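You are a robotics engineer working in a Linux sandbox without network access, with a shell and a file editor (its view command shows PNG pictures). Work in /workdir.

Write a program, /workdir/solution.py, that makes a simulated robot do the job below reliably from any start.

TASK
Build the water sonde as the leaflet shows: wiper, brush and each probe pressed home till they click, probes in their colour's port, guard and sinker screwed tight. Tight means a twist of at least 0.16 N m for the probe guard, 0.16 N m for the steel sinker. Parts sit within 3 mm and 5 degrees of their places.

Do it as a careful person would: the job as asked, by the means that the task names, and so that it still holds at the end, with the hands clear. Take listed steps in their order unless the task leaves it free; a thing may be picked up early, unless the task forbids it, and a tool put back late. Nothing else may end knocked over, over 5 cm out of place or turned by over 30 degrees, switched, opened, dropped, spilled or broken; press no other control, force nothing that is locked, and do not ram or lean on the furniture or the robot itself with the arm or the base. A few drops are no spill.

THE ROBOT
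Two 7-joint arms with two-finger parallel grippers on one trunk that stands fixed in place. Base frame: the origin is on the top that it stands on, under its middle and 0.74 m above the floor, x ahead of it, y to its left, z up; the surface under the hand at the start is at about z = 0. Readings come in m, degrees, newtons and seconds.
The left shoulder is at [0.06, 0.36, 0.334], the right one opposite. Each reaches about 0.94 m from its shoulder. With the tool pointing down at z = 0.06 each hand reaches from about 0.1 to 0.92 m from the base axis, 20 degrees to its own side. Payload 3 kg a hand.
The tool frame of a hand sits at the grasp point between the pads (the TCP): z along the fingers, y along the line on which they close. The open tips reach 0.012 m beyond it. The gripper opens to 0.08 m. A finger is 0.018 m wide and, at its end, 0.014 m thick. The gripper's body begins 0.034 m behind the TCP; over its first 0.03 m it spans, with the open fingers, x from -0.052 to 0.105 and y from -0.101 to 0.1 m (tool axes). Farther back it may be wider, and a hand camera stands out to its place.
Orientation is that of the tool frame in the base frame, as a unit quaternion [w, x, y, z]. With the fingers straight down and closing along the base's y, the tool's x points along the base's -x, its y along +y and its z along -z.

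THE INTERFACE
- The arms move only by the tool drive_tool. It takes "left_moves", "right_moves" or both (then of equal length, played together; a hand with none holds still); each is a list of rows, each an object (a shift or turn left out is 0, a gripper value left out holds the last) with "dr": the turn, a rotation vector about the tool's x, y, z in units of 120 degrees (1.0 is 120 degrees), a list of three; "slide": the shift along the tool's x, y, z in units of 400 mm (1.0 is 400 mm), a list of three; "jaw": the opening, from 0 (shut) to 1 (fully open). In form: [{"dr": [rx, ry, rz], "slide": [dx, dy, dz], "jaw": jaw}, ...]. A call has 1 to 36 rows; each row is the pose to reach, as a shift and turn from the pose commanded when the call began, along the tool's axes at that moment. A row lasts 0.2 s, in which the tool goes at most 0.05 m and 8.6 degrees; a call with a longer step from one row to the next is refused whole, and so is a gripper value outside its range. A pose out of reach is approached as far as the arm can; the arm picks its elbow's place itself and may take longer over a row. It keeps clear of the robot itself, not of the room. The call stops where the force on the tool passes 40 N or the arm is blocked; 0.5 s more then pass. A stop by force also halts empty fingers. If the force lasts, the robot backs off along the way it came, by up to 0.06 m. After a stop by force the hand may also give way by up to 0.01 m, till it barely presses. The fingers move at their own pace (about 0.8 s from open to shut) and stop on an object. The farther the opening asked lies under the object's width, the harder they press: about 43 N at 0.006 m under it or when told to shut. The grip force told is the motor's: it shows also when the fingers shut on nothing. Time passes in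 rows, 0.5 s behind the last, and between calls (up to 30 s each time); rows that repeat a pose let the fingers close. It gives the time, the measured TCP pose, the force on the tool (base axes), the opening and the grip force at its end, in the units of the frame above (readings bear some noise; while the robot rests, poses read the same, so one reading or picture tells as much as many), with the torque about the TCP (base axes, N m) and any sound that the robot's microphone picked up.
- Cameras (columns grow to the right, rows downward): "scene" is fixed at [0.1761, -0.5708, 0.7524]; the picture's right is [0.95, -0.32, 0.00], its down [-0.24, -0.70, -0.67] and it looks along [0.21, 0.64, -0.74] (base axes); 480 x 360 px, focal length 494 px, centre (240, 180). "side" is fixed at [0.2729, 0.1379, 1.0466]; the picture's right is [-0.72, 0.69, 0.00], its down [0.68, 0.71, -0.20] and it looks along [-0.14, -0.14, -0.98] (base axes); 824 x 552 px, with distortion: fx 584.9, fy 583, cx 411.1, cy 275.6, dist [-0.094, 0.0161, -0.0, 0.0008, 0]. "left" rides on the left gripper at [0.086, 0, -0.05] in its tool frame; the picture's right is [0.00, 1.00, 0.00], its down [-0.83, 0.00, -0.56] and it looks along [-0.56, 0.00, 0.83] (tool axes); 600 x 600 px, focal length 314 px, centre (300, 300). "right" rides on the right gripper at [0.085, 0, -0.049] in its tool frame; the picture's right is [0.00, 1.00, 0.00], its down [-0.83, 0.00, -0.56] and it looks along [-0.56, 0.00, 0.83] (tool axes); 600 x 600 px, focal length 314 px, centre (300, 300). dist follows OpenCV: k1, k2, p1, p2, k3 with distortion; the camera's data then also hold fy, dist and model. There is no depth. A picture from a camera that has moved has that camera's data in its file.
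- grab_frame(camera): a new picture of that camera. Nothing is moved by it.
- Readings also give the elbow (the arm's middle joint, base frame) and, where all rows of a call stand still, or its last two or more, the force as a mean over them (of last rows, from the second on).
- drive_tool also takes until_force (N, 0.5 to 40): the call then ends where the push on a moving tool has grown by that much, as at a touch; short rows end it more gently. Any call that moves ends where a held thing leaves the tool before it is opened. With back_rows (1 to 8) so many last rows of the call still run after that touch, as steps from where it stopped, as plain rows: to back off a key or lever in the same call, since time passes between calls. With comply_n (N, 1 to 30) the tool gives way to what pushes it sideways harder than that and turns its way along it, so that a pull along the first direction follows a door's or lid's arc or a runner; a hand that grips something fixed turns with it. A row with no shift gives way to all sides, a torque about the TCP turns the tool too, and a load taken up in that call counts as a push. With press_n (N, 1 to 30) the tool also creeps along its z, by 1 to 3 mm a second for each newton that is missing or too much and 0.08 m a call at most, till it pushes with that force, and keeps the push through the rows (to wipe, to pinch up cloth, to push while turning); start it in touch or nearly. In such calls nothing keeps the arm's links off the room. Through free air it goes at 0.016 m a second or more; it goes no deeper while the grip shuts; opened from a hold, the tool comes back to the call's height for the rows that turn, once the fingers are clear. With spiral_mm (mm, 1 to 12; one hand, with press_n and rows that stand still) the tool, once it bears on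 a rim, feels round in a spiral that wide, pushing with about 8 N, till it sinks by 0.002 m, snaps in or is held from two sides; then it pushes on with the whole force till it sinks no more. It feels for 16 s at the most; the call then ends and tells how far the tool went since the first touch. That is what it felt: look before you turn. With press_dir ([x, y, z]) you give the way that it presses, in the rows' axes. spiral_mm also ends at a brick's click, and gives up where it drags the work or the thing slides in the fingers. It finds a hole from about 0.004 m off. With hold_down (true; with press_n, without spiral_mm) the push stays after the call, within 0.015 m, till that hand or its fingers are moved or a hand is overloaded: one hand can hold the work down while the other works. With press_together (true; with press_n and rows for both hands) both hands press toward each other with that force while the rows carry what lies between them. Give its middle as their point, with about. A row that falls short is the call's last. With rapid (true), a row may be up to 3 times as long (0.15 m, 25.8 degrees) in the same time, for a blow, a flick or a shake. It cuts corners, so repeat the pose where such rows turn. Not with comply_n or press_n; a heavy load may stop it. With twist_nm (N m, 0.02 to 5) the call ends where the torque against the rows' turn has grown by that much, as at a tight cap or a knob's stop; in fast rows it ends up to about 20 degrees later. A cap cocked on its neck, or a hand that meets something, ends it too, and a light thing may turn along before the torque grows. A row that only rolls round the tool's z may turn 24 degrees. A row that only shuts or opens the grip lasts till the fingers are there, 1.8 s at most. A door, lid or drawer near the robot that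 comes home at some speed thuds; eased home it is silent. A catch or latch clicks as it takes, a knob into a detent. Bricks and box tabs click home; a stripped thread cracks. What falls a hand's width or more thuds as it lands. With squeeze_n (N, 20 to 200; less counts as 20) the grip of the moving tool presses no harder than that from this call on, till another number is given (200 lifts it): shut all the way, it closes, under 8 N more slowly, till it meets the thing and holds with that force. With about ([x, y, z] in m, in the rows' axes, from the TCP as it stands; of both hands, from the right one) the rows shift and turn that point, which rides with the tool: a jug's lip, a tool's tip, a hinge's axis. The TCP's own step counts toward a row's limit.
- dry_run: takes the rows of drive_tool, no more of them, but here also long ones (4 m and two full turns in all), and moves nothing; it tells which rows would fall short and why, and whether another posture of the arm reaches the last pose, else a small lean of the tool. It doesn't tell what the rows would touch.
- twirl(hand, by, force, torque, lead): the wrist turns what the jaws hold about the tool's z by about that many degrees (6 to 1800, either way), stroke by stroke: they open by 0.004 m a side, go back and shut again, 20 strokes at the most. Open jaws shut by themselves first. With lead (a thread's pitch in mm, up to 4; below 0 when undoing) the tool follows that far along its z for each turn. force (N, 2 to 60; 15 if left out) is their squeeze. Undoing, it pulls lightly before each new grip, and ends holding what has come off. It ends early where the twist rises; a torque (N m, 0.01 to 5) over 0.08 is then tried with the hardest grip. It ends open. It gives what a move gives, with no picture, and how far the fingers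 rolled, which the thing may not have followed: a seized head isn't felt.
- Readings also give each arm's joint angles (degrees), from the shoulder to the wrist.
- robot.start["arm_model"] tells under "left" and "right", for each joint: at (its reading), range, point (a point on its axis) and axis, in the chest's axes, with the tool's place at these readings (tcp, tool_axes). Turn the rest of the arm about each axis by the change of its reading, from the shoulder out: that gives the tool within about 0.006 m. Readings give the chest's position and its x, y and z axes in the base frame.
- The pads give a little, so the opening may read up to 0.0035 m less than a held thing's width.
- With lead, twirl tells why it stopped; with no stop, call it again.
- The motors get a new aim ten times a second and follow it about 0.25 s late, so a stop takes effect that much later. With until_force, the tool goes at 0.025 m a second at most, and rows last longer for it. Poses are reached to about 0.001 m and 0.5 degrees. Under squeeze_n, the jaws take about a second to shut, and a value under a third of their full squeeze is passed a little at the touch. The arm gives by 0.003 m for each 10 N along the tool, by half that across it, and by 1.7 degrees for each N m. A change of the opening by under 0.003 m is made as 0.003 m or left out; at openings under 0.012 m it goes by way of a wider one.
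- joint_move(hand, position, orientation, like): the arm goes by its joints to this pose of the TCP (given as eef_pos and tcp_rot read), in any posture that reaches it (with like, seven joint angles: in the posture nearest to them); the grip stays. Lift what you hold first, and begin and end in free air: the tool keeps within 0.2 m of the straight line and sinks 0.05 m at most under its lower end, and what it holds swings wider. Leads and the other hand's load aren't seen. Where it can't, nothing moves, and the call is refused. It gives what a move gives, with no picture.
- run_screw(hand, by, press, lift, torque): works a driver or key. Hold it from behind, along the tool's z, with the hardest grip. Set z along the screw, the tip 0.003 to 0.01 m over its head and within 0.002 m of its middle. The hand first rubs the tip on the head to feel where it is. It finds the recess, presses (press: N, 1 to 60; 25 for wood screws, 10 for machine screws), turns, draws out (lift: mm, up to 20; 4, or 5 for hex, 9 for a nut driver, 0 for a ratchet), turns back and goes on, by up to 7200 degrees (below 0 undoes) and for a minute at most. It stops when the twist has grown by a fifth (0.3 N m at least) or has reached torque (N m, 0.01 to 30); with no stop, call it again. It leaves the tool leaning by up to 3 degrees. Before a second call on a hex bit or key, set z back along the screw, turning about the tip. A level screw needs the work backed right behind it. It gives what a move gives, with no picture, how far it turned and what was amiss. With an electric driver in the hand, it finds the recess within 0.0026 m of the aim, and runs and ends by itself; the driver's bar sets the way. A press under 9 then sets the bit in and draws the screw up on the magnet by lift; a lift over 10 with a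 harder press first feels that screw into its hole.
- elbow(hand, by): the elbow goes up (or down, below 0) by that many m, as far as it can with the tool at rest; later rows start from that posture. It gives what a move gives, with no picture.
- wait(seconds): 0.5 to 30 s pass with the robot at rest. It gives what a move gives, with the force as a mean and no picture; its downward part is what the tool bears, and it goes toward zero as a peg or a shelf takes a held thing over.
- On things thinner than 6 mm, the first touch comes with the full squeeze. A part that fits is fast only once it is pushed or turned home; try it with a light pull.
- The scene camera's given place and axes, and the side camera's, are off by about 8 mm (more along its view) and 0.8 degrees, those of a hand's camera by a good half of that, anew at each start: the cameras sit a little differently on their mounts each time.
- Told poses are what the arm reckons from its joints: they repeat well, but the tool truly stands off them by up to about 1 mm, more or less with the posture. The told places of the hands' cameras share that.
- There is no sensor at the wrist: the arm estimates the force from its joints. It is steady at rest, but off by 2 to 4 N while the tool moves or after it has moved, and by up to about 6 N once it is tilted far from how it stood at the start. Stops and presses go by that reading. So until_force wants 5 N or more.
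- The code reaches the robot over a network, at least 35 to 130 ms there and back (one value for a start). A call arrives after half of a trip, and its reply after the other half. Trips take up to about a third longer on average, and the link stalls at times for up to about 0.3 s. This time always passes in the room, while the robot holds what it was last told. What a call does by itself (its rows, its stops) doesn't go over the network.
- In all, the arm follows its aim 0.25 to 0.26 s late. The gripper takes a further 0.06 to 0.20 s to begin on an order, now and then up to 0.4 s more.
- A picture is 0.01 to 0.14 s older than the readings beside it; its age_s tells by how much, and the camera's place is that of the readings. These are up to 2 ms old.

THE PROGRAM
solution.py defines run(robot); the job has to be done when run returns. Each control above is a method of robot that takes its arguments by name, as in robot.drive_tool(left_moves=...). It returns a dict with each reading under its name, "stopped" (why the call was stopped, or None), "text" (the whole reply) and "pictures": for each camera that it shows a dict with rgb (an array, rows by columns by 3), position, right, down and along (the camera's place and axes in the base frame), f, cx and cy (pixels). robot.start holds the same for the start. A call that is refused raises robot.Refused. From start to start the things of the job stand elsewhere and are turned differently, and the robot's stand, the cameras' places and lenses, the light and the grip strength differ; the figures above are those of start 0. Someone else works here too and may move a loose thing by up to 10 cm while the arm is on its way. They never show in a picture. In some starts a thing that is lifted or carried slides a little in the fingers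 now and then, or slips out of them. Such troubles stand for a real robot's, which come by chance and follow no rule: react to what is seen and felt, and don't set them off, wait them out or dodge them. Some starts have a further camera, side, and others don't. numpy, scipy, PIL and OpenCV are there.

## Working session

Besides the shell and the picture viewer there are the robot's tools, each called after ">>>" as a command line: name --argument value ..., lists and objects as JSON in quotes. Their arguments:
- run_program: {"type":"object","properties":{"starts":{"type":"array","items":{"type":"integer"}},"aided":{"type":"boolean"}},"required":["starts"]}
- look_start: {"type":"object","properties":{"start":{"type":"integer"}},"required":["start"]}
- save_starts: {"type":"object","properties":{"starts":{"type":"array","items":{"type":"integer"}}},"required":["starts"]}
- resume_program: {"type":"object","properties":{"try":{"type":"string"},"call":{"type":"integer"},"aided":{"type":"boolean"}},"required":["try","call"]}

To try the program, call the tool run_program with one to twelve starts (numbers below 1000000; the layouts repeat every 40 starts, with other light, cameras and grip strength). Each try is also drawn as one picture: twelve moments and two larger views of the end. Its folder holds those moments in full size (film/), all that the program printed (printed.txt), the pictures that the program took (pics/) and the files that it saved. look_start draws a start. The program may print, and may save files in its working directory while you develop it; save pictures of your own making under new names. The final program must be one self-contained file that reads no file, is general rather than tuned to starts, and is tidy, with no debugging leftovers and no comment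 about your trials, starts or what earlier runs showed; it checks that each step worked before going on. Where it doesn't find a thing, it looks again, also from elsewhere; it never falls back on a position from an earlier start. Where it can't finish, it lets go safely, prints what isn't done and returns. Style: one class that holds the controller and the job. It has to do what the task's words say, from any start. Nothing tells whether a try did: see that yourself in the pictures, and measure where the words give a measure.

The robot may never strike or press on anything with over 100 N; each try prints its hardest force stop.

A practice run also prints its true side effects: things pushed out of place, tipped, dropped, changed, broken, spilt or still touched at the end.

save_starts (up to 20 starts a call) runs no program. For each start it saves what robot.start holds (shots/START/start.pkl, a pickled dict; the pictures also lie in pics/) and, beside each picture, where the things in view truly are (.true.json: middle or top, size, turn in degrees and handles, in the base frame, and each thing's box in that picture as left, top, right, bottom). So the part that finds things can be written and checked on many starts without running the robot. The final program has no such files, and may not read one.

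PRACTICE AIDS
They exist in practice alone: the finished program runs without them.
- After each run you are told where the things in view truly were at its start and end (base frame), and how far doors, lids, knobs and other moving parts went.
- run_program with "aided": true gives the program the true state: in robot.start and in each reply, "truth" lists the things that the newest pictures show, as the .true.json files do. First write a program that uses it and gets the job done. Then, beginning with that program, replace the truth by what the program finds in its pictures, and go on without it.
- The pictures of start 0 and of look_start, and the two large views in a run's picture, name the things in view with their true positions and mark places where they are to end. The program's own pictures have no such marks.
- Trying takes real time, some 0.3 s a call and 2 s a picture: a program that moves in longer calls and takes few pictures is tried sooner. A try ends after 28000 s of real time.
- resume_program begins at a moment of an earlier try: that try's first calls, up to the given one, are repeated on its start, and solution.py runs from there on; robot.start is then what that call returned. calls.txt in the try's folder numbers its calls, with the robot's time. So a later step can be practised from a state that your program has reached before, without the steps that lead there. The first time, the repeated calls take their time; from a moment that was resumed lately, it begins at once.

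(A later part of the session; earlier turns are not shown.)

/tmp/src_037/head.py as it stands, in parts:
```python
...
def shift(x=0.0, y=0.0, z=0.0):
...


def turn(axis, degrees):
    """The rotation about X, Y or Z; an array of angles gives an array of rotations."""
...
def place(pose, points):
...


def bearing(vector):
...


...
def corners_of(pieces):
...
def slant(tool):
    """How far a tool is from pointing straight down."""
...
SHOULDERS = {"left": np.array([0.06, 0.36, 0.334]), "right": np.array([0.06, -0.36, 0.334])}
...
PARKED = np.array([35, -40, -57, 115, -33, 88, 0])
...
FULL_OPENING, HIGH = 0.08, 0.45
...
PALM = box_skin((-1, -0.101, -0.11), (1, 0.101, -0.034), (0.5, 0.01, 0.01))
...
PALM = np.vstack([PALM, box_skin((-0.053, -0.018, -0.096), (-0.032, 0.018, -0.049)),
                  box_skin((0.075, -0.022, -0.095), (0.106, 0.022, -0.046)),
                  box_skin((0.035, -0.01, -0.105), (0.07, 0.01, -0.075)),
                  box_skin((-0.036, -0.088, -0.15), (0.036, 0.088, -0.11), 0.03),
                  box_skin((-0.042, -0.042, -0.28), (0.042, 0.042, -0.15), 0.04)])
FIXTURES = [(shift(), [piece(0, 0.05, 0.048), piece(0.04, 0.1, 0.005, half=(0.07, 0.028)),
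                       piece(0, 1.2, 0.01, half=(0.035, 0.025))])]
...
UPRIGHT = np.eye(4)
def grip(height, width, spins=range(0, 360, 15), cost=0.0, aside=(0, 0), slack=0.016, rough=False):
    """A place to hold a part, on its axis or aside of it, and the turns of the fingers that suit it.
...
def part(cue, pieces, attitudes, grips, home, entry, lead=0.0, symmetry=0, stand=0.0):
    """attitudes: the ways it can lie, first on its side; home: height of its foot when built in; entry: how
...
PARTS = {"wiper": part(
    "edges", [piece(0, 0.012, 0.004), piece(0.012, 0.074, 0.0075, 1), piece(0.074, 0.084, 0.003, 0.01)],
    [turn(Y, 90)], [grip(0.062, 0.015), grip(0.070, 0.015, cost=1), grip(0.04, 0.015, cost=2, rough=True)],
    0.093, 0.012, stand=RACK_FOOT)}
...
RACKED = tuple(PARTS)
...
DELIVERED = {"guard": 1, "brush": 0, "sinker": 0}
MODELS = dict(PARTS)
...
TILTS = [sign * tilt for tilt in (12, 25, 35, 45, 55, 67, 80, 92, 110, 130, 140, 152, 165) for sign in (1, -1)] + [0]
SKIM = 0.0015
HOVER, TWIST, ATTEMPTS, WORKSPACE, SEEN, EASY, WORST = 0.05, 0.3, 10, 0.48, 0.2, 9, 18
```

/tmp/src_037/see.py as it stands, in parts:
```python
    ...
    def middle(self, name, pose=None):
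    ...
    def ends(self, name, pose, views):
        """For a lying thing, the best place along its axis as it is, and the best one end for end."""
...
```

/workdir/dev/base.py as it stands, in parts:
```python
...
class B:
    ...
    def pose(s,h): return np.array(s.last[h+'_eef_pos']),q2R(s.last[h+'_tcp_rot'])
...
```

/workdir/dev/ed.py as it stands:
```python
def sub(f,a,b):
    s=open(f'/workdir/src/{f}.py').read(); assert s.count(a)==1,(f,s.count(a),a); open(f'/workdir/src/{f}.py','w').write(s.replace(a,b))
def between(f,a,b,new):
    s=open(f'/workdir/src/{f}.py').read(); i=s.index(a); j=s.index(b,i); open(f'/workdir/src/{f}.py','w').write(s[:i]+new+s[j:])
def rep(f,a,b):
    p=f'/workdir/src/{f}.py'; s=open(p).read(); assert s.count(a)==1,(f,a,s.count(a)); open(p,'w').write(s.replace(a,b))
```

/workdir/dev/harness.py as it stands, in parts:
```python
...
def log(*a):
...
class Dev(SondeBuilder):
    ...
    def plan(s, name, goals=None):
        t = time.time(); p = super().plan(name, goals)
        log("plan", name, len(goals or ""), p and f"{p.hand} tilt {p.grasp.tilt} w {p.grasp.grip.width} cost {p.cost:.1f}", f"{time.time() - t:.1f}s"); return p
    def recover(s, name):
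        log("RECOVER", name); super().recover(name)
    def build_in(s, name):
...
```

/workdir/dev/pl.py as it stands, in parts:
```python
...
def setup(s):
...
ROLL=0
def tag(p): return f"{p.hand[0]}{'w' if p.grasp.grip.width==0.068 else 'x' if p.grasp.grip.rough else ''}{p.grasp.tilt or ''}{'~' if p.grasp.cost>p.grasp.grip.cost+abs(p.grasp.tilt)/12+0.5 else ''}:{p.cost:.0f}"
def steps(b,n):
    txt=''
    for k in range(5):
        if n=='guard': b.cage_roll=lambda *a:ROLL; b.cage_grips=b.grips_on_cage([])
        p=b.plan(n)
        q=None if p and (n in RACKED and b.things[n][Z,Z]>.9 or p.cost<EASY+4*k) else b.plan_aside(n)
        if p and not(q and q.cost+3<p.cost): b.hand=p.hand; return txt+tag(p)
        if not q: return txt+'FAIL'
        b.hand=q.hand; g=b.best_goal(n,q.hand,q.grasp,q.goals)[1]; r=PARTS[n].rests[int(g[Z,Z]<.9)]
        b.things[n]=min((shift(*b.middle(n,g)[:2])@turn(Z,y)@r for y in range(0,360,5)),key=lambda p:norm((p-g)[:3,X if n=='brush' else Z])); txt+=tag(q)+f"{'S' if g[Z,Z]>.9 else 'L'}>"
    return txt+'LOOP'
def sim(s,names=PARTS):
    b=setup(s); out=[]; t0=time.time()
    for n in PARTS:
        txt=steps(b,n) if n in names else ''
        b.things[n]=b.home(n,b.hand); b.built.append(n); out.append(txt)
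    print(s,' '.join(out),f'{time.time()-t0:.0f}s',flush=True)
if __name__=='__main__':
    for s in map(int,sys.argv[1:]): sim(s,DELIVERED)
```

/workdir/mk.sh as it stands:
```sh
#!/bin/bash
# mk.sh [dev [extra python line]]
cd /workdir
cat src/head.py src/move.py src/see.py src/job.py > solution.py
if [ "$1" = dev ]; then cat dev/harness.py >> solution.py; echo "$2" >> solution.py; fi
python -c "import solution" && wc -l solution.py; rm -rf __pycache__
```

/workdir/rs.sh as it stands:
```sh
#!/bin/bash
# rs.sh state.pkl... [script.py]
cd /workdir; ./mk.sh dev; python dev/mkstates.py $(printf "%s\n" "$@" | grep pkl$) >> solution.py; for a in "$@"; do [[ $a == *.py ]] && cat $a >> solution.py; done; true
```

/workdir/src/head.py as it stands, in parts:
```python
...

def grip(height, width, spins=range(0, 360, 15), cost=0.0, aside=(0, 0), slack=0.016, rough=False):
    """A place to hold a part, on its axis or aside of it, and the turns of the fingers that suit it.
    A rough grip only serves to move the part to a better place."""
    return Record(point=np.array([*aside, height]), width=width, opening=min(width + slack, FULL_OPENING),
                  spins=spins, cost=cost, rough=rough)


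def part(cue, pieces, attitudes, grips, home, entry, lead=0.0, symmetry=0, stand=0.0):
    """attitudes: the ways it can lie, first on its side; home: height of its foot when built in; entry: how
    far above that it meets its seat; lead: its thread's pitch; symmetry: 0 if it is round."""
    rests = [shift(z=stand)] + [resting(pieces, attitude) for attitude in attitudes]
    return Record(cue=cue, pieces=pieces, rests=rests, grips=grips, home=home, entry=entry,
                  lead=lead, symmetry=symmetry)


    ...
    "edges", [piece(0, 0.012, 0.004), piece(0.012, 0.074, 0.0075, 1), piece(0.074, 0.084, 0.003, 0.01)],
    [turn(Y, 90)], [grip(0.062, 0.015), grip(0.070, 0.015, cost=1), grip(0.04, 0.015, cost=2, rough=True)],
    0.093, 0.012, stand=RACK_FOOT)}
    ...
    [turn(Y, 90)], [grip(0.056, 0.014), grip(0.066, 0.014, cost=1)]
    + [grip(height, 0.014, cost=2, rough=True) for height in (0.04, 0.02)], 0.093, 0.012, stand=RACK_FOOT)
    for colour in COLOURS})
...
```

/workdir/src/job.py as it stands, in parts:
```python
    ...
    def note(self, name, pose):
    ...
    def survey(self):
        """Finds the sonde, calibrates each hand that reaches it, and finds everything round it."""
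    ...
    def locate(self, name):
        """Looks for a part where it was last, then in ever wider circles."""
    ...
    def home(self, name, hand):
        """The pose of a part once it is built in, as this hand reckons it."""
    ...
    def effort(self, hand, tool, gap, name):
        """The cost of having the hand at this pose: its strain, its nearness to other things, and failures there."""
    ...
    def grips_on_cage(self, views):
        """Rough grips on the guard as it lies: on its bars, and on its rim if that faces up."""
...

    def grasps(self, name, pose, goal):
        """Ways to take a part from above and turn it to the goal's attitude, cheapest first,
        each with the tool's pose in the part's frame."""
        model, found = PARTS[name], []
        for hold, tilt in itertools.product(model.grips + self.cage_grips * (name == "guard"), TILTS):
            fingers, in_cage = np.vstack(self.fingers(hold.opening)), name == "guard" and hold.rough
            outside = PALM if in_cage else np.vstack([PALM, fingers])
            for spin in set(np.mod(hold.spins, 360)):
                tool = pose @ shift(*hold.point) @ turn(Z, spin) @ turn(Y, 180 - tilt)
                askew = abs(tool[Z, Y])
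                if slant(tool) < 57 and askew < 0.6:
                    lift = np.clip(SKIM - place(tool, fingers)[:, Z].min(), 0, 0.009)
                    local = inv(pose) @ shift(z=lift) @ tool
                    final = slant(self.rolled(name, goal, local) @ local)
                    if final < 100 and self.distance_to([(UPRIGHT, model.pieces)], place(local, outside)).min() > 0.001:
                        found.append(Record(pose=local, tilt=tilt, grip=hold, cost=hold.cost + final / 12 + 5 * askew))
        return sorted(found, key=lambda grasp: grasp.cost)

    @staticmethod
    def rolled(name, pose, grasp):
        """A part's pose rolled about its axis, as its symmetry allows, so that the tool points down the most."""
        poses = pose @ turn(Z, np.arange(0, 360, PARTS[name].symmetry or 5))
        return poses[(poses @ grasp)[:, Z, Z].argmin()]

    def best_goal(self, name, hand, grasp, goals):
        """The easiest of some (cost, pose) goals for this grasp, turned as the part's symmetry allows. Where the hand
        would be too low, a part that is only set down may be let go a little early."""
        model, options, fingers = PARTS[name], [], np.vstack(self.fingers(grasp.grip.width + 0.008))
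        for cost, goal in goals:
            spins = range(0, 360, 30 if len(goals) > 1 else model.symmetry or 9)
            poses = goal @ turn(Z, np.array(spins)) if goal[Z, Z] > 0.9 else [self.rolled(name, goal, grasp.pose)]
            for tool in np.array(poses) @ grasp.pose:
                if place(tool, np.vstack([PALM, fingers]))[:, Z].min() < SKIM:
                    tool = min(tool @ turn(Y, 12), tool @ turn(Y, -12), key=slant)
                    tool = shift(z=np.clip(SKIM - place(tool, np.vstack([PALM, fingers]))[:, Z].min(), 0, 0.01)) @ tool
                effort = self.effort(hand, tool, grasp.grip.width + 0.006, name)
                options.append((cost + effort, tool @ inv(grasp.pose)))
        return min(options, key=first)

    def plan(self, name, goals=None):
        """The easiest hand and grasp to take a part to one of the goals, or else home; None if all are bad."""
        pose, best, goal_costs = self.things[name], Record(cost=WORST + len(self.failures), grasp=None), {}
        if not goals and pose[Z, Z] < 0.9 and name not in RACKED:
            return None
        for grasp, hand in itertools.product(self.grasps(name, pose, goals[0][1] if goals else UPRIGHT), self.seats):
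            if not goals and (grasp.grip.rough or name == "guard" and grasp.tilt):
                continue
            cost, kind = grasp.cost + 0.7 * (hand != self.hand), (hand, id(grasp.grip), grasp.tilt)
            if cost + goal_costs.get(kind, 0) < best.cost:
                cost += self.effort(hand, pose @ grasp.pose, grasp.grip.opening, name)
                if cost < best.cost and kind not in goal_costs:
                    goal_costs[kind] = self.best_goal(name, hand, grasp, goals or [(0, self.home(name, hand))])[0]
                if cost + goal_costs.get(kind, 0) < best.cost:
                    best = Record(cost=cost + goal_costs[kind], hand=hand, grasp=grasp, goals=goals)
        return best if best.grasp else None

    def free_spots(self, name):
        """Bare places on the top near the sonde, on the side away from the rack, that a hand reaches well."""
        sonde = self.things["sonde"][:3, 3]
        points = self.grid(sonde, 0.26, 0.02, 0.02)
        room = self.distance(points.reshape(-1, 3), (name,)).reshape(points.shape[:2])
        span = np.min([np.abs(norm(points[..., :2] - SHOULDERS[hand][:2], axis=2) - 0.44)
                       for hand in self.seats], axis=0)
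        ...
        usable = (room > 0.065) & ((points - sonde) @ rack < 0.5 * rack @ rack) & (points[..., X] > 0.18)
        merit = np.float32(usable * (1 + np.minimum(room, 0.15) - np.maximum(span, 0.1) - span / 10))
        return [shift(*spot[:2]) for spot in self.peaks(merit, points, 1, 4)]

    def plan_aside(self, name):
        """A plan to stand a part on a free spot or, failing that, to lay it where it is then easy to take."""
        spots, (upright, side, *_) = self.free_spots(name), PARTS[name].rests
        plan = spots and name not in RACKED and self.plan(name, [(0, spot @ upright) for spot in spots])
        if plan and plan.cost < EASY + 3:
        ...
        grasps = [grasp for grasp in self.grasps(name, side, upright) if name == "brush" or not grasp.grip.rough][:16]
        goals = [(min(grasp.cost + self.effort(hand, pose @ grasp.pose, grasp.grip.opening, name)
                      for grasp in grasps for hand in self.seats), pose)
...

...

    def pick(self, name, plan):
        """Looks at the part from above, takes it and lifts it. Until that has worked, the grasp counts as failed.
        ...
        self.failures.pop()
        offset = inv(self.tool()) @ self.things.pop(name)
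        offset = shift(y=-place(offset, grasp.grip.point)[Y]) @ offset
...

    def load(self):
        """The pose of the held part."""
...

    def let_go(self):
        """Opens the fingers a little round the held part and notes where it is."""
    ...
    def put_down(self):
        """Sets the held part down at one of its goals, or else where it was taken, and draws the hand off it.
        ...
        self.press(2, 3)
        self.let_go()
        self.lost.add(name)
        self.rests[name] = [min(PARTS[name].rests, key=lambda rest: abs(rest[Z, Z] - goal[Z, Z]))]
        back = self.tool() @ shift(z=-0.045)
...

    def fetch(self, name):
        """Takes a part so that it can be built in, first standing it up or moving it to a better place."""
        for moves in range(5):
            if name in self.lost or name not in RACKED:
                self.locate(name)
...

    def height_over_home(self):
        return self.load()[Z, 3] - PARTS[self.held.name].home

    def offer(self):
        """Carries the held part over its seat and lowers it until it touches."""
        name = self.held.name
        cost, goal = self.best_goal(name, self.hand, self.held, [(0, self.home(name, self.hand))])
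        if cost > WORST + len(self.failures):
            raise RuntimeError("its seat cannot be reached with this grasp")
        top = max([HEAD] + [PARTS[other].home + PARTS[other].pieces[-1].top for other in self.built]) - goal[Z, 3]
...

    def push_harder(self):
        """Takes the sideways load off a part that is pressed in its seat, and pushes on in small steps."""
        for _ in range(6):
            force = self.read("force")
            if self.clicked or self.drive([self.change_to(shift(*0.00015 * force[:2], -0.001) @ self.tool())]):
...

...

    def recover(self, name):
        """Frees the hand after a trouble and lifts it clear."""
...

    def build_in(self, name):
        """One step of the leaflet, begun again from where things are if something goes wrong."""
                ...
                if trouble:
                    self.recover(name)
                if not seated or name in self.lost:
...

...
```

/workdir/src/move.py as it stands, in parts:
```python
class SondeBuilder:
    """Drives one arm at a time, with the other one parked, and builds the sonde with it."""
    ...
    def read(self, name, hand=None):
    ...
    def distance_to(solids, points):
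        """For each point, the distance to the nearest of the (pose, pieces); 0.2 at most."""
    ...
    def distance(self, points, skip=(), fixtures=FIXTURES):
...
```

View /tmp/a.png

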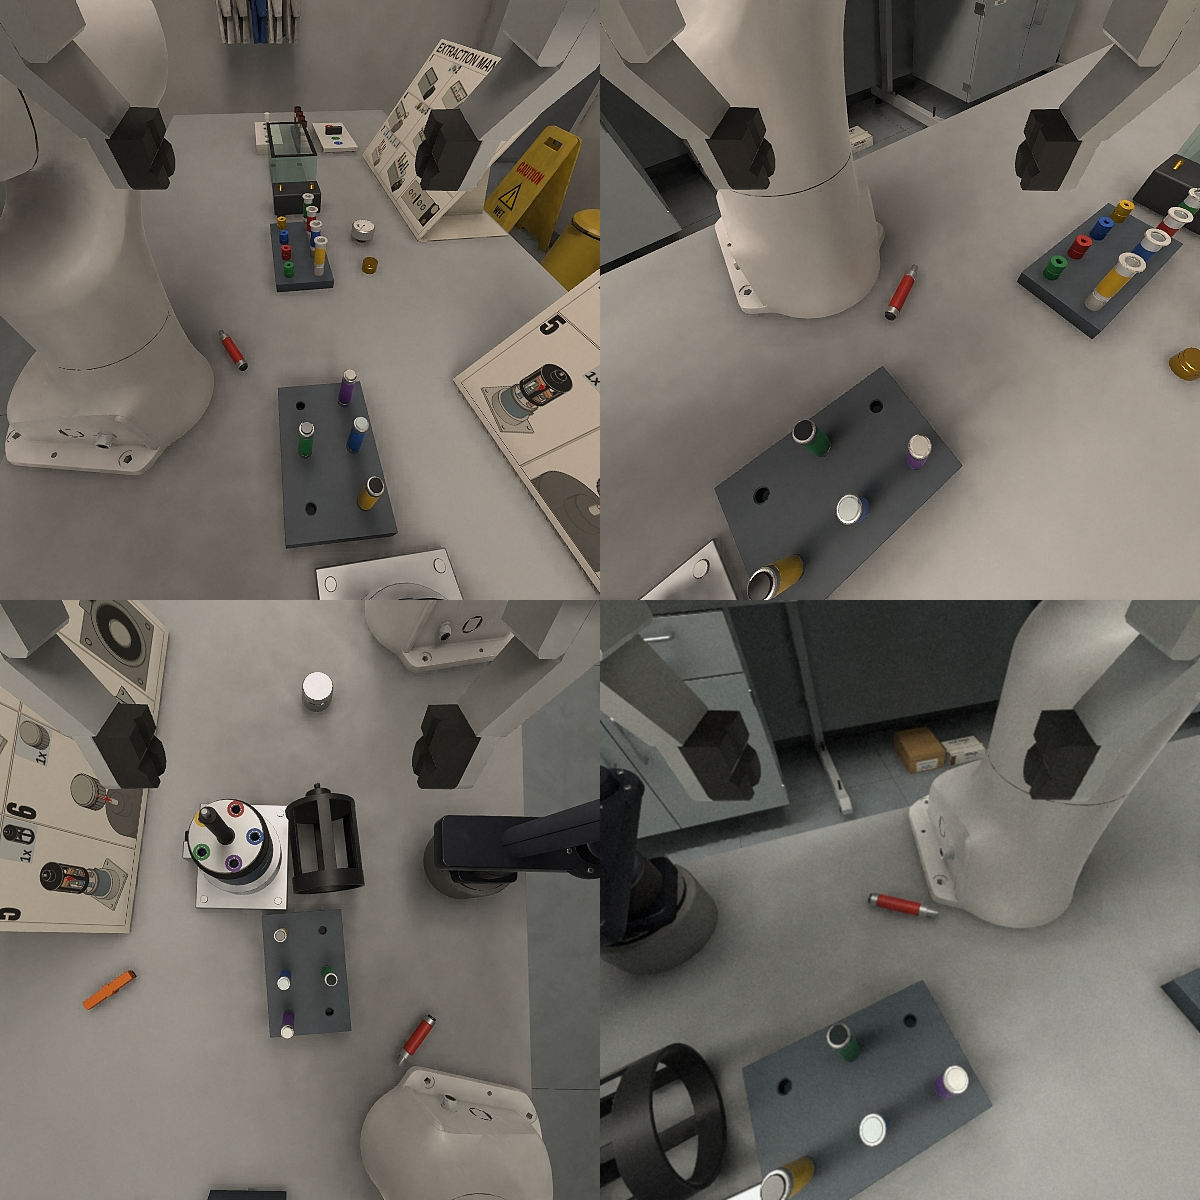

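```bash
cd /workdir; cat > dev/t9.py <<'E'
from pl import *
import fake
fake.LOG=open('/dev/null','w')
# parts that roll until they meet something, in the true layouts: t9.py first last [name]
def case(k,name=None):
    rng=np.random.default_rng(k)
    s=rng.integers(40); b=setup(s); n=name or RACKED[rng.integers(6)]; start=b.things[n][:3,3]
    for o in PARTS:
        if o==n: break
        b.things[o]=b.home(o,list(b.seats)[0]); b.built.append(o)
    ri=rng.integers(1,len(PARTS[n].rests)) if n in RACKED else rng.integers(len(PARTS[n].rests)); rest=PARTS[n].rests[ri]; b.things.pop(n); C=corners_of(PARTS[n].pieces)
    C=np.vstack([C]+[p.corners[:24]*(1,1,0)+(0,0,z) for p in PARTS[n].pieces for z in np.linspace(p.bottom,p.top,5)[1:-1]])
    free=lambda p: b.distance(place(shift(z=0.001)@p,C)).min()>0
    while True:
        while True:
            c=start+rng.uniform(0,1)*(b.things['sonde'][:3,3]-start)+rng.normal(0,0.07,3); p=shift(*c[:2])@turn(Z,rng.uniform(0,360))@rest
            if free(p): break
        if ri==1 and n!='brush':
            way=np.cross(p[:3,Z],(0,0,1))*rng.choice([-1,1]); way/=norm(way)
            for _ in range(int(rng.exponential(0.15)/0.002)):
                q=shift(*0.002*way)@p
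                if not free(q):
                    P=place(shift(z=0.001)@q,C); hit=P[b.distance(P)<=0].mean(axis=0); sg=np.sign(np.cross(b.middle(n,p)-hit,way)[Z]); p=shift(*-0.001*way)@p
                    for _ in range(rng.integers(30)):
                        q=shift(*hit)@turn(Z,2*sg)@shift(*-hit)@p
                        if not free(q): break
                        p=q
                    break
                p=q
        m=b.middle(n,p)
        if m[0]>-0.05 and norm((m-b.things['sonde'][:3,3])[:2])<0.5: break
    b.things[n]=p; return s,b,n
def near(b,n):
    P=place(b.things[n],corners_of(PARTS[n].pieces))+[0,0,0.002]
    d={o:b.distance_to([(w,MODELS[o].pieces)],P).min() for o,w in b.things.items() if o!=n and o not in RACKED and o!='leaflet'}
    d.update({k:b.distance_to([f],P).min() for k,f in zip(('trunk','Lbase','Rbase'),FIXTURES)})
    return ' '.join(f'{o[:5]}{v*1e3:.0f}' for o,v in sorted(d.items(),key=lambda x:x[1]) if v<0.07)
if __name__=='__main__':
    ks=[int(a) for a in sys.argv[1].split(',')] if ',' in sys.argv[1] else range(*map(int,sys.argv[1].split(':')))
    for k in ks:
        s,b,n=case(k,*sys.argv[2:]); t0=time.time(); p=b.things[n]
        print(k,s,n[:3],b.middle(n)[:2].round(2),round(p[Z,Z],1),round(bearing(p[:2,Z])),near(b,n),'|',steps(b,n),f'{time.time()-t0:.0f}s',flush=True)
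E
cat /tmp/py; (/tmp/py t9.py 0:75 > /tmp/t9a.txt &  sleep 3; /tmp/py t9.py 75:150 > /tmp/t9b.txt; wait) ; cat /tmp/t9a.txt /tmp/t9b.txt > /tmp/t9_0.txt; wc -l /tmp/t9_0.txt; grep "FAIL\|LOOP" /tmp/t9_0.txt
```

```text
#!/bin/bash
cd /workdir/dev; PYTHONPATH=.:$PYTHONPATH python "$@"
150 /tmp/t9_0.txt
1 18 gre [0.24 0.16] 0.0 169 rack2 | FAIL 1s
4 29 pur [ 0.42 -0.13] 0.0 -90 easel29 brush39 sonde53 | FAIL 2s
5 26 blu [0.14 0.04] 0.0 -151 guard0 rack7 trunk42 sonde59 | FAIL 2s
13 35 pur [0.29 0.12] 0.0 175 rack1 sonde41 | FAIL 2s
14 6 blu [ 0.21 -0.24] 0.0 -163 guard18 brush58 | FAIL 1s
15 37 blu [ 0.21 -0.04] 0.0 65 guard0 sonde2 | FAIL 1s
17 29 pur [ 0.39 -0.05] 0.0 -77 brush1 sonde24 easel54 | FAIL 1s
21 12 blu [0.17 0.32] 0.0 -7 Lbase3 rack7 | FAIL 1s
22 30 yel [0.16 0.14] 0.0 -24 rack1 sonde65 | FAIL 2s
25 20 wip [0.05 0.02] 0.0 94 trunk1 | FAIL 1s
29 37 wip [0.41 0.2 ] 0.0 117 rack10 | FAIL 1s
30 4 red [0.23 0.17] 0.0 -66 rack11 sonde67 | FAIL 1s
32 35 wip [0.26 0.08] 0.0 -10 sonde1 rack36 | FAIL 1s
33 35 yel [0.33 0.17] 0.0 87 rack22 sonde58 | FAIL 2s
35 4 yel [0.26 0.15] 0.0 -8 rack1 sonde70 | FAIL 1s
36 15 red [0.09 0.05] 0.0 101 trunk32 | FAIL 2s
39 39 gre [ 0.12 -0.3 ] 0.0 141 Rbase2 | FAIL 2s
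40 22 blu [0.27 0.08] 0.0 0 sonde1 rack42 brush61 | FAIL 2s
44 26 wip [0.32 0.21] 0.0 -74 rack57 | FAIL 1s
47 3 blu [ 0.22 -0.06] 0.0 103 sonde7 guard14 | FAIL 2s
50 31 blu [0.45 0.08] 0.0 88 easel62 | FAIL 2s
52 38 gre [0.26 0.18] 0.0 -11 sonde0 rack15 | FAIL 2s
53 30 wip [0.26 0.28] 0.0 -15 rack0 | FAIL 1s
54 12 red [0.34 0.29] 0.0 124 rack2 | FAIL 1s
55 38 blu [0.2  0.21] 0.0 122 rack6 sonde12 | FAIL 2s
59 31 gre [ 0.47 -0.  ] 0.0 58 easel30 | FAIL 2s
62 17 gre [0.06 0.02] 0.0 77 trunk4 | FAIL 1s
64 20 pur [0.13 0.2 ] 0.0 -159  | FAIL 2s
77 2 blu [ 0.41 -0.15] 0.0 140 sonde19 guard55 | FAIL 2s
78 29 yel [0.32 0.15] 0.0 -40 rack1 | FAIL 2s
80 36 blu [0.44 0.09] 0.0 -81 easel28 rack55 | FAIL 1s
85 28 wip [0.22 0.07] 0.0 -86 sonde2 rack42 | FAIL 2s
86 38 gre [0.49 0.13] 0.0 -94 easel28 | FAIL 2s
87 24 gre [0.13 0.42] 0.0 -74 Lbase1 | FAIL 1s
89 34 gre [0.28 0.13] 0.0 -156 rack0 sonde44 guard60 | FAIL 2s
91 29 red [0.34 0.06] 0.0 -128 rack2 sonde59 brush62 | FAIL 2s
94 1 red [ 0.15 -0.  ] 0.0 125 rack53 sonde57 trunk61 | FAIL 2s
96 33 blu [ 0.21 -0.17] 0.0 -109 sonde2 guard34 | FAIL 2s
100 30 pur [0.33 0.08] 0.0 3 sonde1 guard37 rack56 | FAIL 2s
101 12 pur [0.42 0.2 ] 0.0 -70 easel49 | FAIL 1s
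102 17 wip [ 0.34 -0.08] 0.0 19 sonde13 guard14 | FAIL 1s
105 11 gre [ 0.49 -0.02] 0.0 94 easel29 brush55 | FAIL 2s
107 4 gre [0.38 0.11] 0.0 83 sonde23 rack45 easel62 | FAIL 1s
109 22 gre [0.34 0.18] 0.0 -77 rack1 sonde69 | FAIL 2s
111 18 wip [0.23 0.16] 0.0 1 rack0 | FAIL 1s
112 7 wip [ 0.05 -0.03] 0.0 -130 trunk7 rack57 | FAIL 1s
113 11 wip [0.44 0.1 ] 0.0 -125 brush2 easel46 sonde67 rack68 | FAIL 2s
116 9 red [ 0.37 -0.66] 0.0 -163 guard2 sonde40 sinke68 | FAIL 1s
117 5 pur [0.18 0.3 ] 0.0 109 Lbase31 rack35 | FAIL 1s
119 17 pur [0.36 0.1 ] 0.0 36 sonde1 easel49 rack53 | FAIL 1s
124 35 blu [0.44 0.18] 0.0 111 easel29 | FAIL 2s
125 18 pur [0.47 0.15] 0.0 -79 easel36 | FAIL 1s
126 12 wip [0.21 0.16] 0.0 112 sonde2 rack2 | FAIL 1s
127 20 wip [0.27 0.06] 0.0 169 rack14 | FAIL 1s
133 20 pur [0.07 0.02] 0.0 -89 trunk13 | FAIL 2s
139 17 yel [ 0.14 -0.11] 0.0 29 guard22 sonde57 | FAIL 1s
140 25 blu [ 0.18 -0.03] 0.0 36 guard8 sonde22 rack69 | FAIL 2s
141 15 blu [ 0.49 -0.06] 0.0 -106 easel37 | FAIL 1s
143 36 yel [0.45 0.01] 0.0 106 easel28 | FAIL 1s
144 12 blu [0.32 0.22] 0.0 82 rack0 sonde14 | FAIL 1s
149 12 wip [0.16 0.25] 0.0 77 rack35 Lbase50 | FAIL 1s
```

```bash
cd /workdir; cat > /tmp/e.py <<'E'
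from ed import *
rep('head','''def grip(height, width, spins=range(0, 360, 15), cost=0.0, aside=(0, 0), slack=0.016, rough=False):
    """A place to hold a part, on its axis or aside of it, and the turns of the fingers that suit it.
    A rough grip only serves to move the part to a better place."""
    return Record(point=np.array([*aside, height]), width=width, opening=min(width + slack, FULL_OPENING),
                  spins=spins, cost=cost, rough=rough)
''','''def grip(height, width, spins=range(0, 360, 15), cost=0.0, aside=(0, 0), slack=0.016, rough=False, skew=0):
    """A place to hold a part, on its axis or aside of it, and the turns of the fingers that suit it.
    A rough grip only serves to move the part to a better place. With a skew, the fingers close at that angle
    to the square way, and so turn a lying part into line; with 90 they take it by its two ends."""
    return Record(point=np.array([*aside, height]), width=width, opening=min(width + slack, FULL_OPENING),
                  spins=spins, cost=cost, rough=rough, skew=skew)


def rod_grips(width, heights):
    """Rough grips on a rod that lies close to other things."""
    return [grip(height, width, cost=2 + abs(skew) / 15, rough=True, skew=skew,
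                 slack=(width + 0.008 + 0.018 * abs(np.sin(np.radians(skew)))) / np.cos(np.radians(skew)) - width)
            for height in heights for skew in (0, 25, -25, 45, -45)]
''')
rep('head','''grip(0.070, 0.015, cost=1), grip(0.04, 0.015, cost=2, rough=True)],''','''grip(0.070, 0.015, cost=1)] + rod_grips(0.015, (0.026, 0.043, 0.06)),''')
rep('head','''    + [grip(height, 0.014, cost=2, rough=True) for height in (0.04, 0.02)], 0.093''','''    + rod_grips(0.014, (0.024, 0.04, 0.058)) + [grip(0.037, 0.074, cost=5, rough=True, skew=90)], 0.093''')
rep('job','''turn(Z, spin) @ turn(Y, 180 - tilt)''','''turn(Z, spin) @ turn(X, hold.skew) @ turn(Y, 180 - tilt)''')
E
/tmp/py /tmp/e.py; cat > /tmp/t9.sh <<'E'
#!/bin/bash
# t9.sh in out [name]: reruns the failures of a study
K=($(grep "FAIL\|LOOP" $1 | cut -d' ' -f1)); n=$(( ${#K[@]} / 2 ))
A=$(IFS=,; echo "${K[*]:0:n}"); B=$(IFS=,; echo "${K[*]:n}")
/tmp/py t9.py $A $3 > /tmp/t9a.txt & sleep 3; /tmp/py t9.py $B $3 > /tmp/t9b.txt; wait; cat /tmp/t9a.txt /tmp/t9b.txt > $2; grep -c "FAIL\|LOOP" $2
E
chmod +x /tmp/t9.sh; /tmp/t9.sh /tmp/t9_0.txt /tmp/t9_1.txt; cat /tmp/t9_1.txt
```

```text
33
1 18 gre [0.24 0.16] 0.0 169 rack2 | FAIL 6s
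4 29 pur [ 0.42 -0.13] 0.0 -90 easel29 brush39 sonde53 | FAIL 6s
5 26 blu [0.14 0.04] 0.0 -151 guard0 rack7 trunk42 sonde59 | FAIL 6s
13 35 pur [0.29 0.12] 0.0 175 rack1 sonde41 | rx-92:8L>r45:7 10s
14 6 blu [ 0.21 -0.24] 0.0 -163 guard18 brush58 | rx67:10L>r45:11 12s
15 37 blu [ 0.21 -0.04] 0.0 65 guard0 sonde2 | FAIL 6s
17 29 pur [ 0.39 -0.05] 0.0 -77 brush1 sonde24 easel54 | FAIL 6s
21 12 blu [0.17 0.32] 0.0 -7 Lbase3 rack7 | FAIL 6s
22 30 yel [0.16 0.14] 0.0 -24 rack1 sonde65 | rx80:8L>r45:6 9s
25 20 wip [0.05 0.02] 0.0 94 trunk1 | FAIL 4s
29 37 wip [0.41 0.2 ] 0.0 117 rack10 | rx-110:11L>r45:5 5s
30 4 red [0.23 0.17] 0.0 -66 rack11 sonde67 | rx-92:8L>r45:8 9s
32 35 wip [0.26 0.08] 0.0 -10 sonde1 rack36 | rx92:14L>r45:5 6s
33 35 yel [0.33 0.17] 0.0 87 rack22 sonde58 | rx165:7L>l45:8 16s
35 4 yel [0.26 0.15] 0.0 -8 rack1 sonde70 | FAIL 6s
36 15 red [0.09 0.05] 0.0 101 trunk32 | rx-152:10L>r45:8 9s
39 39 gre [ 0.12 -0.3 ] 0.0 141 Rbase2 | FAIL 5s
40 22 blu [0.27 0.08] 0.0 0 sonde1 rack42 brush61 | rx-67:12L>r45:9 12s
44 26 wip [0.32 0.21] 0.0 -74 rack57 | rx-92:7L>l45:6 8s
47 3 blu [ 0.22 -0.06] 0.0 103 sonde7 guard14 | FAIL 6s
50 31 blu [0.45 0.08] 0.0 88 easel62 | lx45:9L>r55:11 15s
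52 38 gre [0.26 0.18] 0.0 -11 sonde0 rack15 | FAIL 6s
53 30 wip [0.26 0.28] 0.0 -15 rack0 | FAIL 5s
54 12 red [0.34 0.29] 0.0 124 rack2 | lx-110:10L>r45:9 10s
55 38 blu [0.2  0.21] 0.0 122 rack6 sonde12 | rx-80:11L>l-80:3L>l80:13 21s
59 31 gre [ 0.47 -0.  ] 0.0 58 easel30 | rx92:9L>r45:6 8s
62 17 gre [0.06 0.02] 0.0 77 trunk4 | FAIL 5s
64 20 pur [0.13 0.2 ] 0.0 -159  | rx92:8L>r45:8 9s
77 2 blu [ 0.41 -0.15] 0.0 140 sonde19 guard55 | rx-110:10L>r45:9 11s
78 29 yel [0.32 0.15] 0.0 -40 rack1 | FAIL 6s
80 36 blu [0.44 0.09] 0.0 -81 easel28 rack55 | FAIL 6s
85 28 wip [0.22 0.07] 0.0 -86 sonde2 rack42 | rx-92:7L>r55:6 6s
86 38 gre [0.49 0.13] 0.0 -94 easel28 | FAIL 6s
87 24 gre [0.13 0.42] 0.0 -74 Lbase1 | FAIL 5s
89 34 gre [0.28 0.13] 0.0 -156 rack0 sonde44 guard60 | FAIL 7s
91 29 red [0.34 0.06] 0.0 -128 rack2 sonde59 brush62 | FAIL 6s
94 1 red [ 0.15 -0.  ] 0.0 125 rack53 sonde57 trunk61 | lx92:8L>l45:7 8s
96 33 blu [ 0.21 -0.17] 0.0 -109 sonde2 guard34 | FAIL 6s
100 30 pur [0.33 0.08] 0.0 3 sonde1 guard37 rack56 | FAIL 6s
101 12 pur [0.42 0.2 ] 0.0 -70 easel49 | rx-130:15L>l-92:3L>r45:9 18s
102 17 wip [ 0.34 -0.08] 0.0 19 sonde13 guard14 | rx-80:10L>l55:8 5s
105 11 gre [ 0.49 -0.02] 0.0 94 easel29 brush55 | FAIL 6s
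107 4 gre [0.38 0.11] 0.0 83 sonde23 rack45 easel62 | FAIL 5s
109 22 gre [0.34 0.18] 0.0 -77 rack1 sonde69 | rx-92:12L>r45:6 8s
111 18 wip [0.23 0.16] 0.0 1 rack0 | rx92:9L>r55:7 5s
112 7 wip [ 0.05 -0.03] 0.0 -130 trunk7 rack57 | FAIL 4s
113 11 wip [0.44 0.1 ] 0.0 -125 brush2 easel46 sonde67 rack68 | FAIL 5s
116 9 red [ 0.37 -0.66] 0.0 -163 guard2 sonde40 sinke68 | FAIL 4s
117 5 pur [0.18 0.3 ] 0.0 109 Lbase31 rack35 | rx110:10L>r45:7 8s
119 17 pur [0.36 0.1 ] 0.0 36 sonde1 easel49 rack53 | lx92:10L>r55:12 13s
124 35 blu [0.44 0.18] 0.0 111 easel29 | FAIL 6s
125 18 pur [0.47 0.15] 0.0 -79 easel36 | FAIL 6s
126 12 wip [0.21 0.16] 0.0 112 sonde2 rack2 | FAIL 4s
127 20 wip [0.27 0.06] 0.0 169 rack14 | rx-92:11L>r45:6 6s
133 20 pur [0.07 0.02] 0.0 -89 trunk13 | FAIL 6s
139 17 yel [ 0.14 -0.11] 0.0 29 guard22 sonde57 | rx110:17L>l55:8 8s
140 25 blu [ 0.18 -0.03] 0.0 36 guard8 sonde22 rack69 | rx55:11L>r45:9 10s
141 15 blu [ 0.49 -0.06] 0.0 -106 easel37 | FAIL 6s
143 36 yel [0.45 0.01] 0.0 106 easel28 | FAIL 6s
144 12 blu [0.32 0.22] 0.0 82 rack0 sonde14 | FAIL 6s
149 12 wip [0.16 0.25] 0.0 77 rack35 Lbase50 | lx-130:13L>r45:6 6s
```

```bash
cd /workdir; cat > /tmp/e.py <<'E'
from ed import *
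between('head','def rod_grips','def part(','''def rod_grips(width, heights):
    """Rough grips, square and skewed, on a rod that lies close to other things."""
    return [grip(height, width, cost=2, rough=True) for height in heights] + [
        grip(height, width, (0, 180), 2 + abs(skew) / 15, slack=slack, rough=True, skew=skew)
        for height in heights for angle, slack in ((25, 0.02), (45, 0.035)) for skew in (angle, -angle)]


''')
rep('head','''+ [grip(0.037, 0.074, cost=5, rough=True, skew=90)], 0.093''','''
    + [grip(0.037, 0.074, (0, 180), 5 + 200 * abs(y), (0, y), rough=True, skew=90) for y in (-0.006, 0, 0.006)],
    0.093''')
rep('head','''(0.024, 0.04, 0.058)) \n''','''(0.024, 0.04, 0.058))\n''')
between('job','    def grasps(','    @staticmethod\n    def rolled','''    def grasps(self, name, pose, goal):
        """Ways to take a part from above and turn it to the goal's attitude, cheapest first,
        each with the tool's pose in the part's frame before the fingers shut (approach) and after (pose)."""
        model, found = PARTS[name], []
        holds = [hold for hold in model.grips if abs(pose[Z, X]) > 0.9 or not hold.skew]
        for hold, tilt in itertools.product(holds + self.cage_grips * (name == "guard"), TILTS):
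            fingers, in_cage = np.vstack(self.fingers(hold.opening)), name == "guard" and hold.rough
            outside = PALM if in_cage else np.vstack([PALM, fingers])
            for spin in set(np.mod(hold.spins, 360)):
                frame = shift(*hold.point) @ turn(Z, spin)
                tool = pose @ frame @ turn(X, hold.skew) @ turn(Y, 180 - tilt)
                askew = abs(tool[Z, Y])
                if slant(tool) < 57 and askew < 0.6:
                    lift = np.clip(SKIM - place(tool, fingers)[:, Z].min(), 0, 0.009)
                    approach = inv(pose) @ shift(z=lift) @ tool
                    local = frame @ turn(X, -hold.skew * (hold.skew < 90)) @ inv(frame) @ approach
                    final = slant(self.rolled(name, goal, local) @ local)
                    room = self.distance_to([(UPRIGHT, model.pieces)], place(approach, outside)).min()
                    if final < 100 and room > 0.001:
                        found.append(Record(approach=approach, pose=local, tilt=tilt, grip=hold,
                                            cost=hold.cost + final / 12 + 5 * askew))
        return sorted(found, key=lambda grasp: grasp.cost)

''')
rep('job',"cost += self.effort(hand, pose @ grasp.pose, grasp.grip.opening, name)","cost += self.effort(hand, pose @ grasp.approach, grasp.grip.opening, name)")
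rep('job',"goals = [(min(grasp.cost + self.effort(hand, pose @ grasp.pose, grasp.grip.opening, name)","goals = [(min(grasp.cost + self.effort(hand, pose @ grasp.approach, grasp.grip.opening, name)")
s=open('/workdir/src/job.py').read(); i=s.index('    def pick('); j=s.index('    def load(')
body=s[i:j].replace('grasp.pose','grasp.approach').replace("offset = inv(self.tool()) @ self.things.pop(name)","offset = inv(self.tool()) @ self.things.pop(name) @ grasp.approach @ inv(grasp.pose)")
open('/workdir/src/job.py','w').write(s[:i]+body+s[j:])
rep('job','''    def free_spots(self, name):
        """Bare places on the top near the sonde, on the side away from the rack, that a hand reaches well."""''','''    def free_spots(self, name, hemmed):
        """Bare places on the top near the sonde that a hand reaches well, away from the rack and any hemmed-in part."""''')
rep('job','''        merit = np.float32(usable''','''        if hemmed:
            usable &= norm(points - self.middle(hemmed), axis=2) > 0.2
        merit = np.float32(usable''')
rep('job','''    def plan_aside(self, name):''','''    def plan_aside(self, name, hemmed=None):''')
rep('job','''self.free_spots(name), PARTS''','''self.free_spots(name, hemmed), PARTS''')
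between('job','    def fetch(','    def height_over_home','''    def make_room(self, name):
        """Moves the nearest loose part away from one that no hand gets at."""
        self.lost.add(name)
        spans = {other: norm(self.middle(other) - self.middle(name)) for other in DELIVERED
                 if other in self.things and other not in (name, *self.built)}
        for other in sorted(spans, key=spans.get):
            if spans[other] < 0.19:
                self.locate(other)
                plan = self.plan_aside(other, name)
                if plan:
                    self.pick(other, plan)
                    return self.put_down()
        raise RuntimeError("there is no way to take it")

    def fetch(self, name):
        """Takes a part so that it can be built in, first standing it up or moving it to a better place."""
        for moves in range(6):
            for other in DELIVERED:
                if other in self.lost and other != name:
                    with suppress(RuntimeError):
                        self.locate(other)
            if name in self.lost or name not in RACKED:
                self.locate(name)
            plan = self.plan(name)
            in_rack = name in RACKED and self.things[name][Z, Z] > 0.9
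            aside = None if plan and (in_rack or plan.cost < EASY + 4 * moves) else self.plan_aside(name)
            if plan and not (aside and aside.cost + 3 < plan.cost):
                return self.pick(name, plan)
            if aside:
                self.pick(name, aside)
                self.put_down()
            else:
                self.make_room(name)
        raise RuntimeError("it does not come to lie well")

''')
rep('job','''    def recover(self, name):''','''    def recover(self):''')
rep('job','''            self.let_go()
            self.lost.add(name)
        elif''','''            name = self.held.name
            self.let_go()
            self.lost.add(name)
        elif''')
rep('job','''self.recover(name)''','''self.recover()''')
E
/tmp/py /tmp/e.py; python - <<'E'
s=open('/workdir/dev/harness.py').read()
s=s.replace('''def recover(s, name):
        log("RECOVER", name); super().recover(name)''','''def recover(s):
        log("RECOVER"); super().recover()''').replace('''w {p.grasp.grip.width} cost''','''w {p.grasp.grip.width} skew {p.grasp.grip.skew} cost''')
open('/workdir/dev/harness.py','w').write(s)
s=open('/workdir/dev/pl.py').read()
s=s.replace("""'x' if p.grasp.grip.rough else ''}""","""'x' if p.grasp.grip.rough else ''}{f'[{p.grasp.grip.skew}]' if p.grasp.grip.skew else ''}""")
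s=s.replace("""        if not q: return txt+'FAIL'
        b.hand=q.hand; g=b.best_goal(n,q.hand,q.grasp,q.goals)[1]; r=PARTS[n].rests[int(g[Z,Z]<.9)]
        b.things[n]=min((shift(*b.middle(n,g)[:2])@turn(Z,y)@r for y in range(0,360,5)),key=lambda p:norm((p-g)[:3,X if n=='brush' else Z])); txt+=tag(q)+f"{'S' if g[Z,Z]>.9 else 'L'}>"
""","""        m=n
        if not q:
            sp={o:norm(b.middle(o)-b.middle(n)) for o in DELIVERED if o not in (n,*b.built)}
            for m in sorted(sp,key=sp.get):
                if sp[m]<0.19:
                    if m=='guard': b.cage_roll=lambda *a:ROLL; b.cage_grips=b.grips_on_cage([])
                    q=b.plan_aside(m,n)
                    if q: txt+=f'({m})'; break
        if not q: return txt+'FAIL'
        b.hand=q.hand; g=b.best_goal(m,q.hand,q.grasp,q.goals)[1]; r=PARTS[m].rests[int(g[Z,Z]<.9)]
        b.things[m]=min((shift(*b.middle(m,g)[:2])@turn(Z,y)@r for y in range(0,360,5)),key=lambda p:norm((p-g)[:3,X if m=='brush' else Z])); txt+=tag(q)+f"{'S' if g[Z,Z]>.9 else 'L'}>"
""").replace("range(5):\n        if n=='guard'","range(6):\n        if n=='guard'")
open('/workdir/dev/pl.py','w').write(s)
E
/tmp/t9.sh /tmp/t9_1.txt /tmp/t9_2.txt; cat /tmp/t9_2.txt
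```

```text
20
1 18 gre [0.24 0.16] 0.0 169 rack2 | rx[90]92:11L>r55:7 4s
4 29 pur [ 0.42 -0.13] 0.0 -90 easel29 brush39 sonde53 | (brush)rx:10S>FAIL 10s
5 26 blu [0.14 0.04] 0.0 -151 guard0 rack7 trunk42 sonde59 | (guard)l35:6S>lx80:7L>l55:14 12s
15 37 blu [ 0.21 -0.04] 0.0 65 guard0 sonde2 | (guard)rx67:11S>lx[45]92:10L>r45:9 13s
17 29 pur [ 0.39 -0.05] 0.0 -77 brush1 sonde24 easel54 | FAIL 13s
21 12 blu [0.17 0.32] 0.0 -7 Lbase3 rack7 | FAIL 3s
25 20 wip [0.05 0.02] 0.0 94 trunk1 | FAIL 3s
35 4 yel [0.26 0.15] 0.0 -8 rack1 sonde70 | FAIL 4s
39 39 gre [ 0.12 -0.3 ] 0.0 141 Rbase2 | (guard)r35:4S>FAIL 7s
47 3 blu [ 0.22 -0.06] 0.0 103 sonde7 guard14 | (guard)r45:5S>lx[90]-80:11L>r67:13 13s
52 38 gre [0.26 0.18] 0.0 -11 sonde0 rack15 | FAIL 4s
53 30 wip [0.26 0.28] 0.0 -15 rack0 | FAIL 4s
62 17 gre [0.06 0.02] 0.0 77 trunk4 | FAIL 3s
78 29 yel [0.32 0.15] 0.0 -40 rack1 | rx[90]-92:13L>r45:6 5s
80 36 blu [0.44 0.09] 0.0 -81 easel28 rack55 | FAIL 3s
86 38 gre [0.49 0.13] 0.0 -94 easel28 | FAIL 4s
87 24 gre [0.13 0.42] 0.0 -74 Lbase1 | FAIL 3s
89 34 gre [0.28 0.13] 0.0 -156 rack0 sonde44 guard60 | rx[90]-110:13L>l45:8 6s
91 29 red [0.34 0.06] 0.0 -128 rack2 sonde59 brush62 | (brush)rx:9S>FAIL 10s
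96 33 blu [ 0.21 -0.17] 0.0 -109 sonde2 guard34 | (guard)rx55:11S>l-80:5L>r55:11 13s
100 30 pur [0.33 0.08] 0.0 3 sonde1 guard37 rack56 | (guard)r67:7S>r55:11 6s
105 11 gre [ 0.49 -0.02] 0.0 94 easel29 brush55 | rx[90]-80:15L>r45:6 6s
107 4 gre [0.38 0.11] 0.0 83 sonde23 rack45 easel62 | FAIL 4s
112 7 wip [ 0.05 -0.03] 0.0 -130 trunk7 rack57 | FAIL 3s
113 11 wip [0.44 0.1 ] 0.0 -125 brush2 easel46 sonde67 rack68 | (brush)rx-12:18S>l67:10 16s
116 9 red [ 0.37 -0.66] 0.0 -163 guard2 sonde40 sinke68 | (guard)r35:6S>rx[-25]-92:6L>r45:6 6s
124 35 blu [0.44 0.18] 0.0 111 easel29 | FAIL 4s
125 18 pur [0.47 0.15] 0.0 -79 easel36 | lx[90]55:16L>r45:9 6s
126 12 wip [0.21 0.16] 0.0 112 sonde2 rack2 | FAIL 3s
133 20 pur [0.07 0.02] 0.0 -89 trunk13 | rx[-45]-140:16L>r45:8 5s
141 15 blu [ 0.49 -0.06] 0.0 -106 easel37 | (sinker)rx:1S>FAIL 10s
143 36 yel [0.45 0.01] 0.0 106 easel28 | FAIL 3s
144 12 blu [0.32 0.22] 0.0 82 rack0 sonde14 | FAIL 3s
```

```bash
cd /workdir; cat /tmp/s.py; tail -3 runs/037_start212/calls.txt | cut -c1-200; cat runs/037_start211/printed.txt | head -5; tail -4 runs/037_start211/calls.txt | cut -c1-200; ls runs/038_start211/*.pkl runs/036_start106/*.pkl runs/032_start106/*.pkl; cat runs/036_start106/printed.txt | head; tail -3 runs/036_start106/calls.txt | cut -c1-200; cat dev/mkstates.py
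```

```text
def SCRIPT(b):
    b.hand='left'; b.lost.add('brush'); b.rests['brush']=PARTS['brush'].rests; b.things['brush']=shift(0.30,-0.2)
    b.fetch('brush')
236 332.9 s drive_tool
237 332.9 s grab_frame
238 337.1 s drive_tool
Trouble with the purple probe: it slipped out of the fingers
Trouble with the purple probe: it slipped out of the fingers
Trouble with the purple probe: there is no way to take it
Trouble with the purple probe: there is no way to take it
Trouble with the purple probe: there is no way to take it
394 727.7 s drive_tool
395 729.5 s drive_tool
396 729.6 s grab_frame
397 737.9 s drive_tool
runs/032_start106/rec.pkl
runs/032_start106/state_56.pkl
runs/032_start106/state_72.pkl
runs/036_start106/rec.pkl
runs/036_start106/state_0.pkl
runs/038_start211/rec.pkl
runs/038_start211/state_106.pkl
runs/038_start211/state_123.pkl
runs/038_start211/state_140.pkl
runs/038_start211/state_158.pkl
runs/038_start211/state_181.pkl
runs/038_start211/state_324.pkl
runs/038_start211/state_53.pkl
runs/038_start211/state_71.pkl
runs/038_start211/state_88.pkl
Trouble with the red probe: it slipped out of the fingers
Trouble with the red probe: a pose is out of reach
Trouble with the red probe: there is no way to take it
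Trouble with the red probe: there is no way to take it
Trouble with the red probe: there is no way to take it
Trouble with the red probe: there is no way to take it
Trouble with the red probe: there is no way to take it
Trouble with the red probe: there is no way to take it
Trouble with the red probe: there is no way to take it
Trouble with the red probe: there is no way to take it
114 166.3 s joint_move
115 166.4 s dry_run
116 166.5 s dry_run
import sys,pickle,base64,os,re
out=[]
for p in sys.argv[1:]:
    n=int(re.search(r'state_(\d+)',p)[1]); f=open(os.path.dirname(p)+'/rec.pkl','rb'); q=None
    for k in range(n+1):
        r=pickle.load(f)[2]
        if not isinstance(r,str) and 'left_joint angles' in r: q=list(r['left_joint angles'])+list(r['right_joint angles'])
    out.append((q,base64.b64encode(open(p,'rb').read()).decode()))
print('STATE =',repr(out))
```

```bash
cd /workdir; cat > /tmp/s.py <<'E'
def SCRIPT(b):
    if not b.seats:
        SondeBuilder.survey(b); b.built=['wiper']; b.note('wiper',b.home('wiper',list(b.seats)[0]))
    name=next(n for n in PARTS if n not in b.built)
    b.hand=max(SHOULDERS,key=lambda h:norm(b.read('joint angles',h)-PARKED))
    b.lost.add(name); b.rests[name]=PARTS[name].rests; b.things[name]=shift(*AT)
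    b.build_in(name)
E
echo "AT=(0.257,-0.085)" > /tmp/s2.py; ./rs.sh runs/038_start211/state_140.pkl /tmp/s.py /tmp/s2.py; awk '$2>380' runs/037_start211/calls.txt | grep grab | awk '{printf "%s:%s ",$1,$2}'; ls runs/037_start211/film
```

```text
1487 solution.py
218:382.5 221:385.7 225:395.4 228:399.1 235:411.1 241:425.4 246:432.1 249:437.8 253:447.5 258:456.2 264:470.9 269:477.5 272:483.4 276:493.2 281:501.9 287:516.8 292:523.5 295:529.2 299:539.1 304:547.7 310:561.7 315:568.4 318:574.2 322:584.0 327:592.5 333:606.8 338:613.5 341:619.4 345:629.1 350:637.7 356:652.5 361:659.2 364:665.2 368:674.9 373:683.6 379:698.7 384:705.3 387:711.2 391:720.9 396:729.6 00_0s.png
01_29s.png
02_66s.png
03_97s.png
04_125s.png
05_163s.png
06_233s.png
07_288s.png
08_361s.png
09_454s.png
10_636s.png
11_738s.png
```

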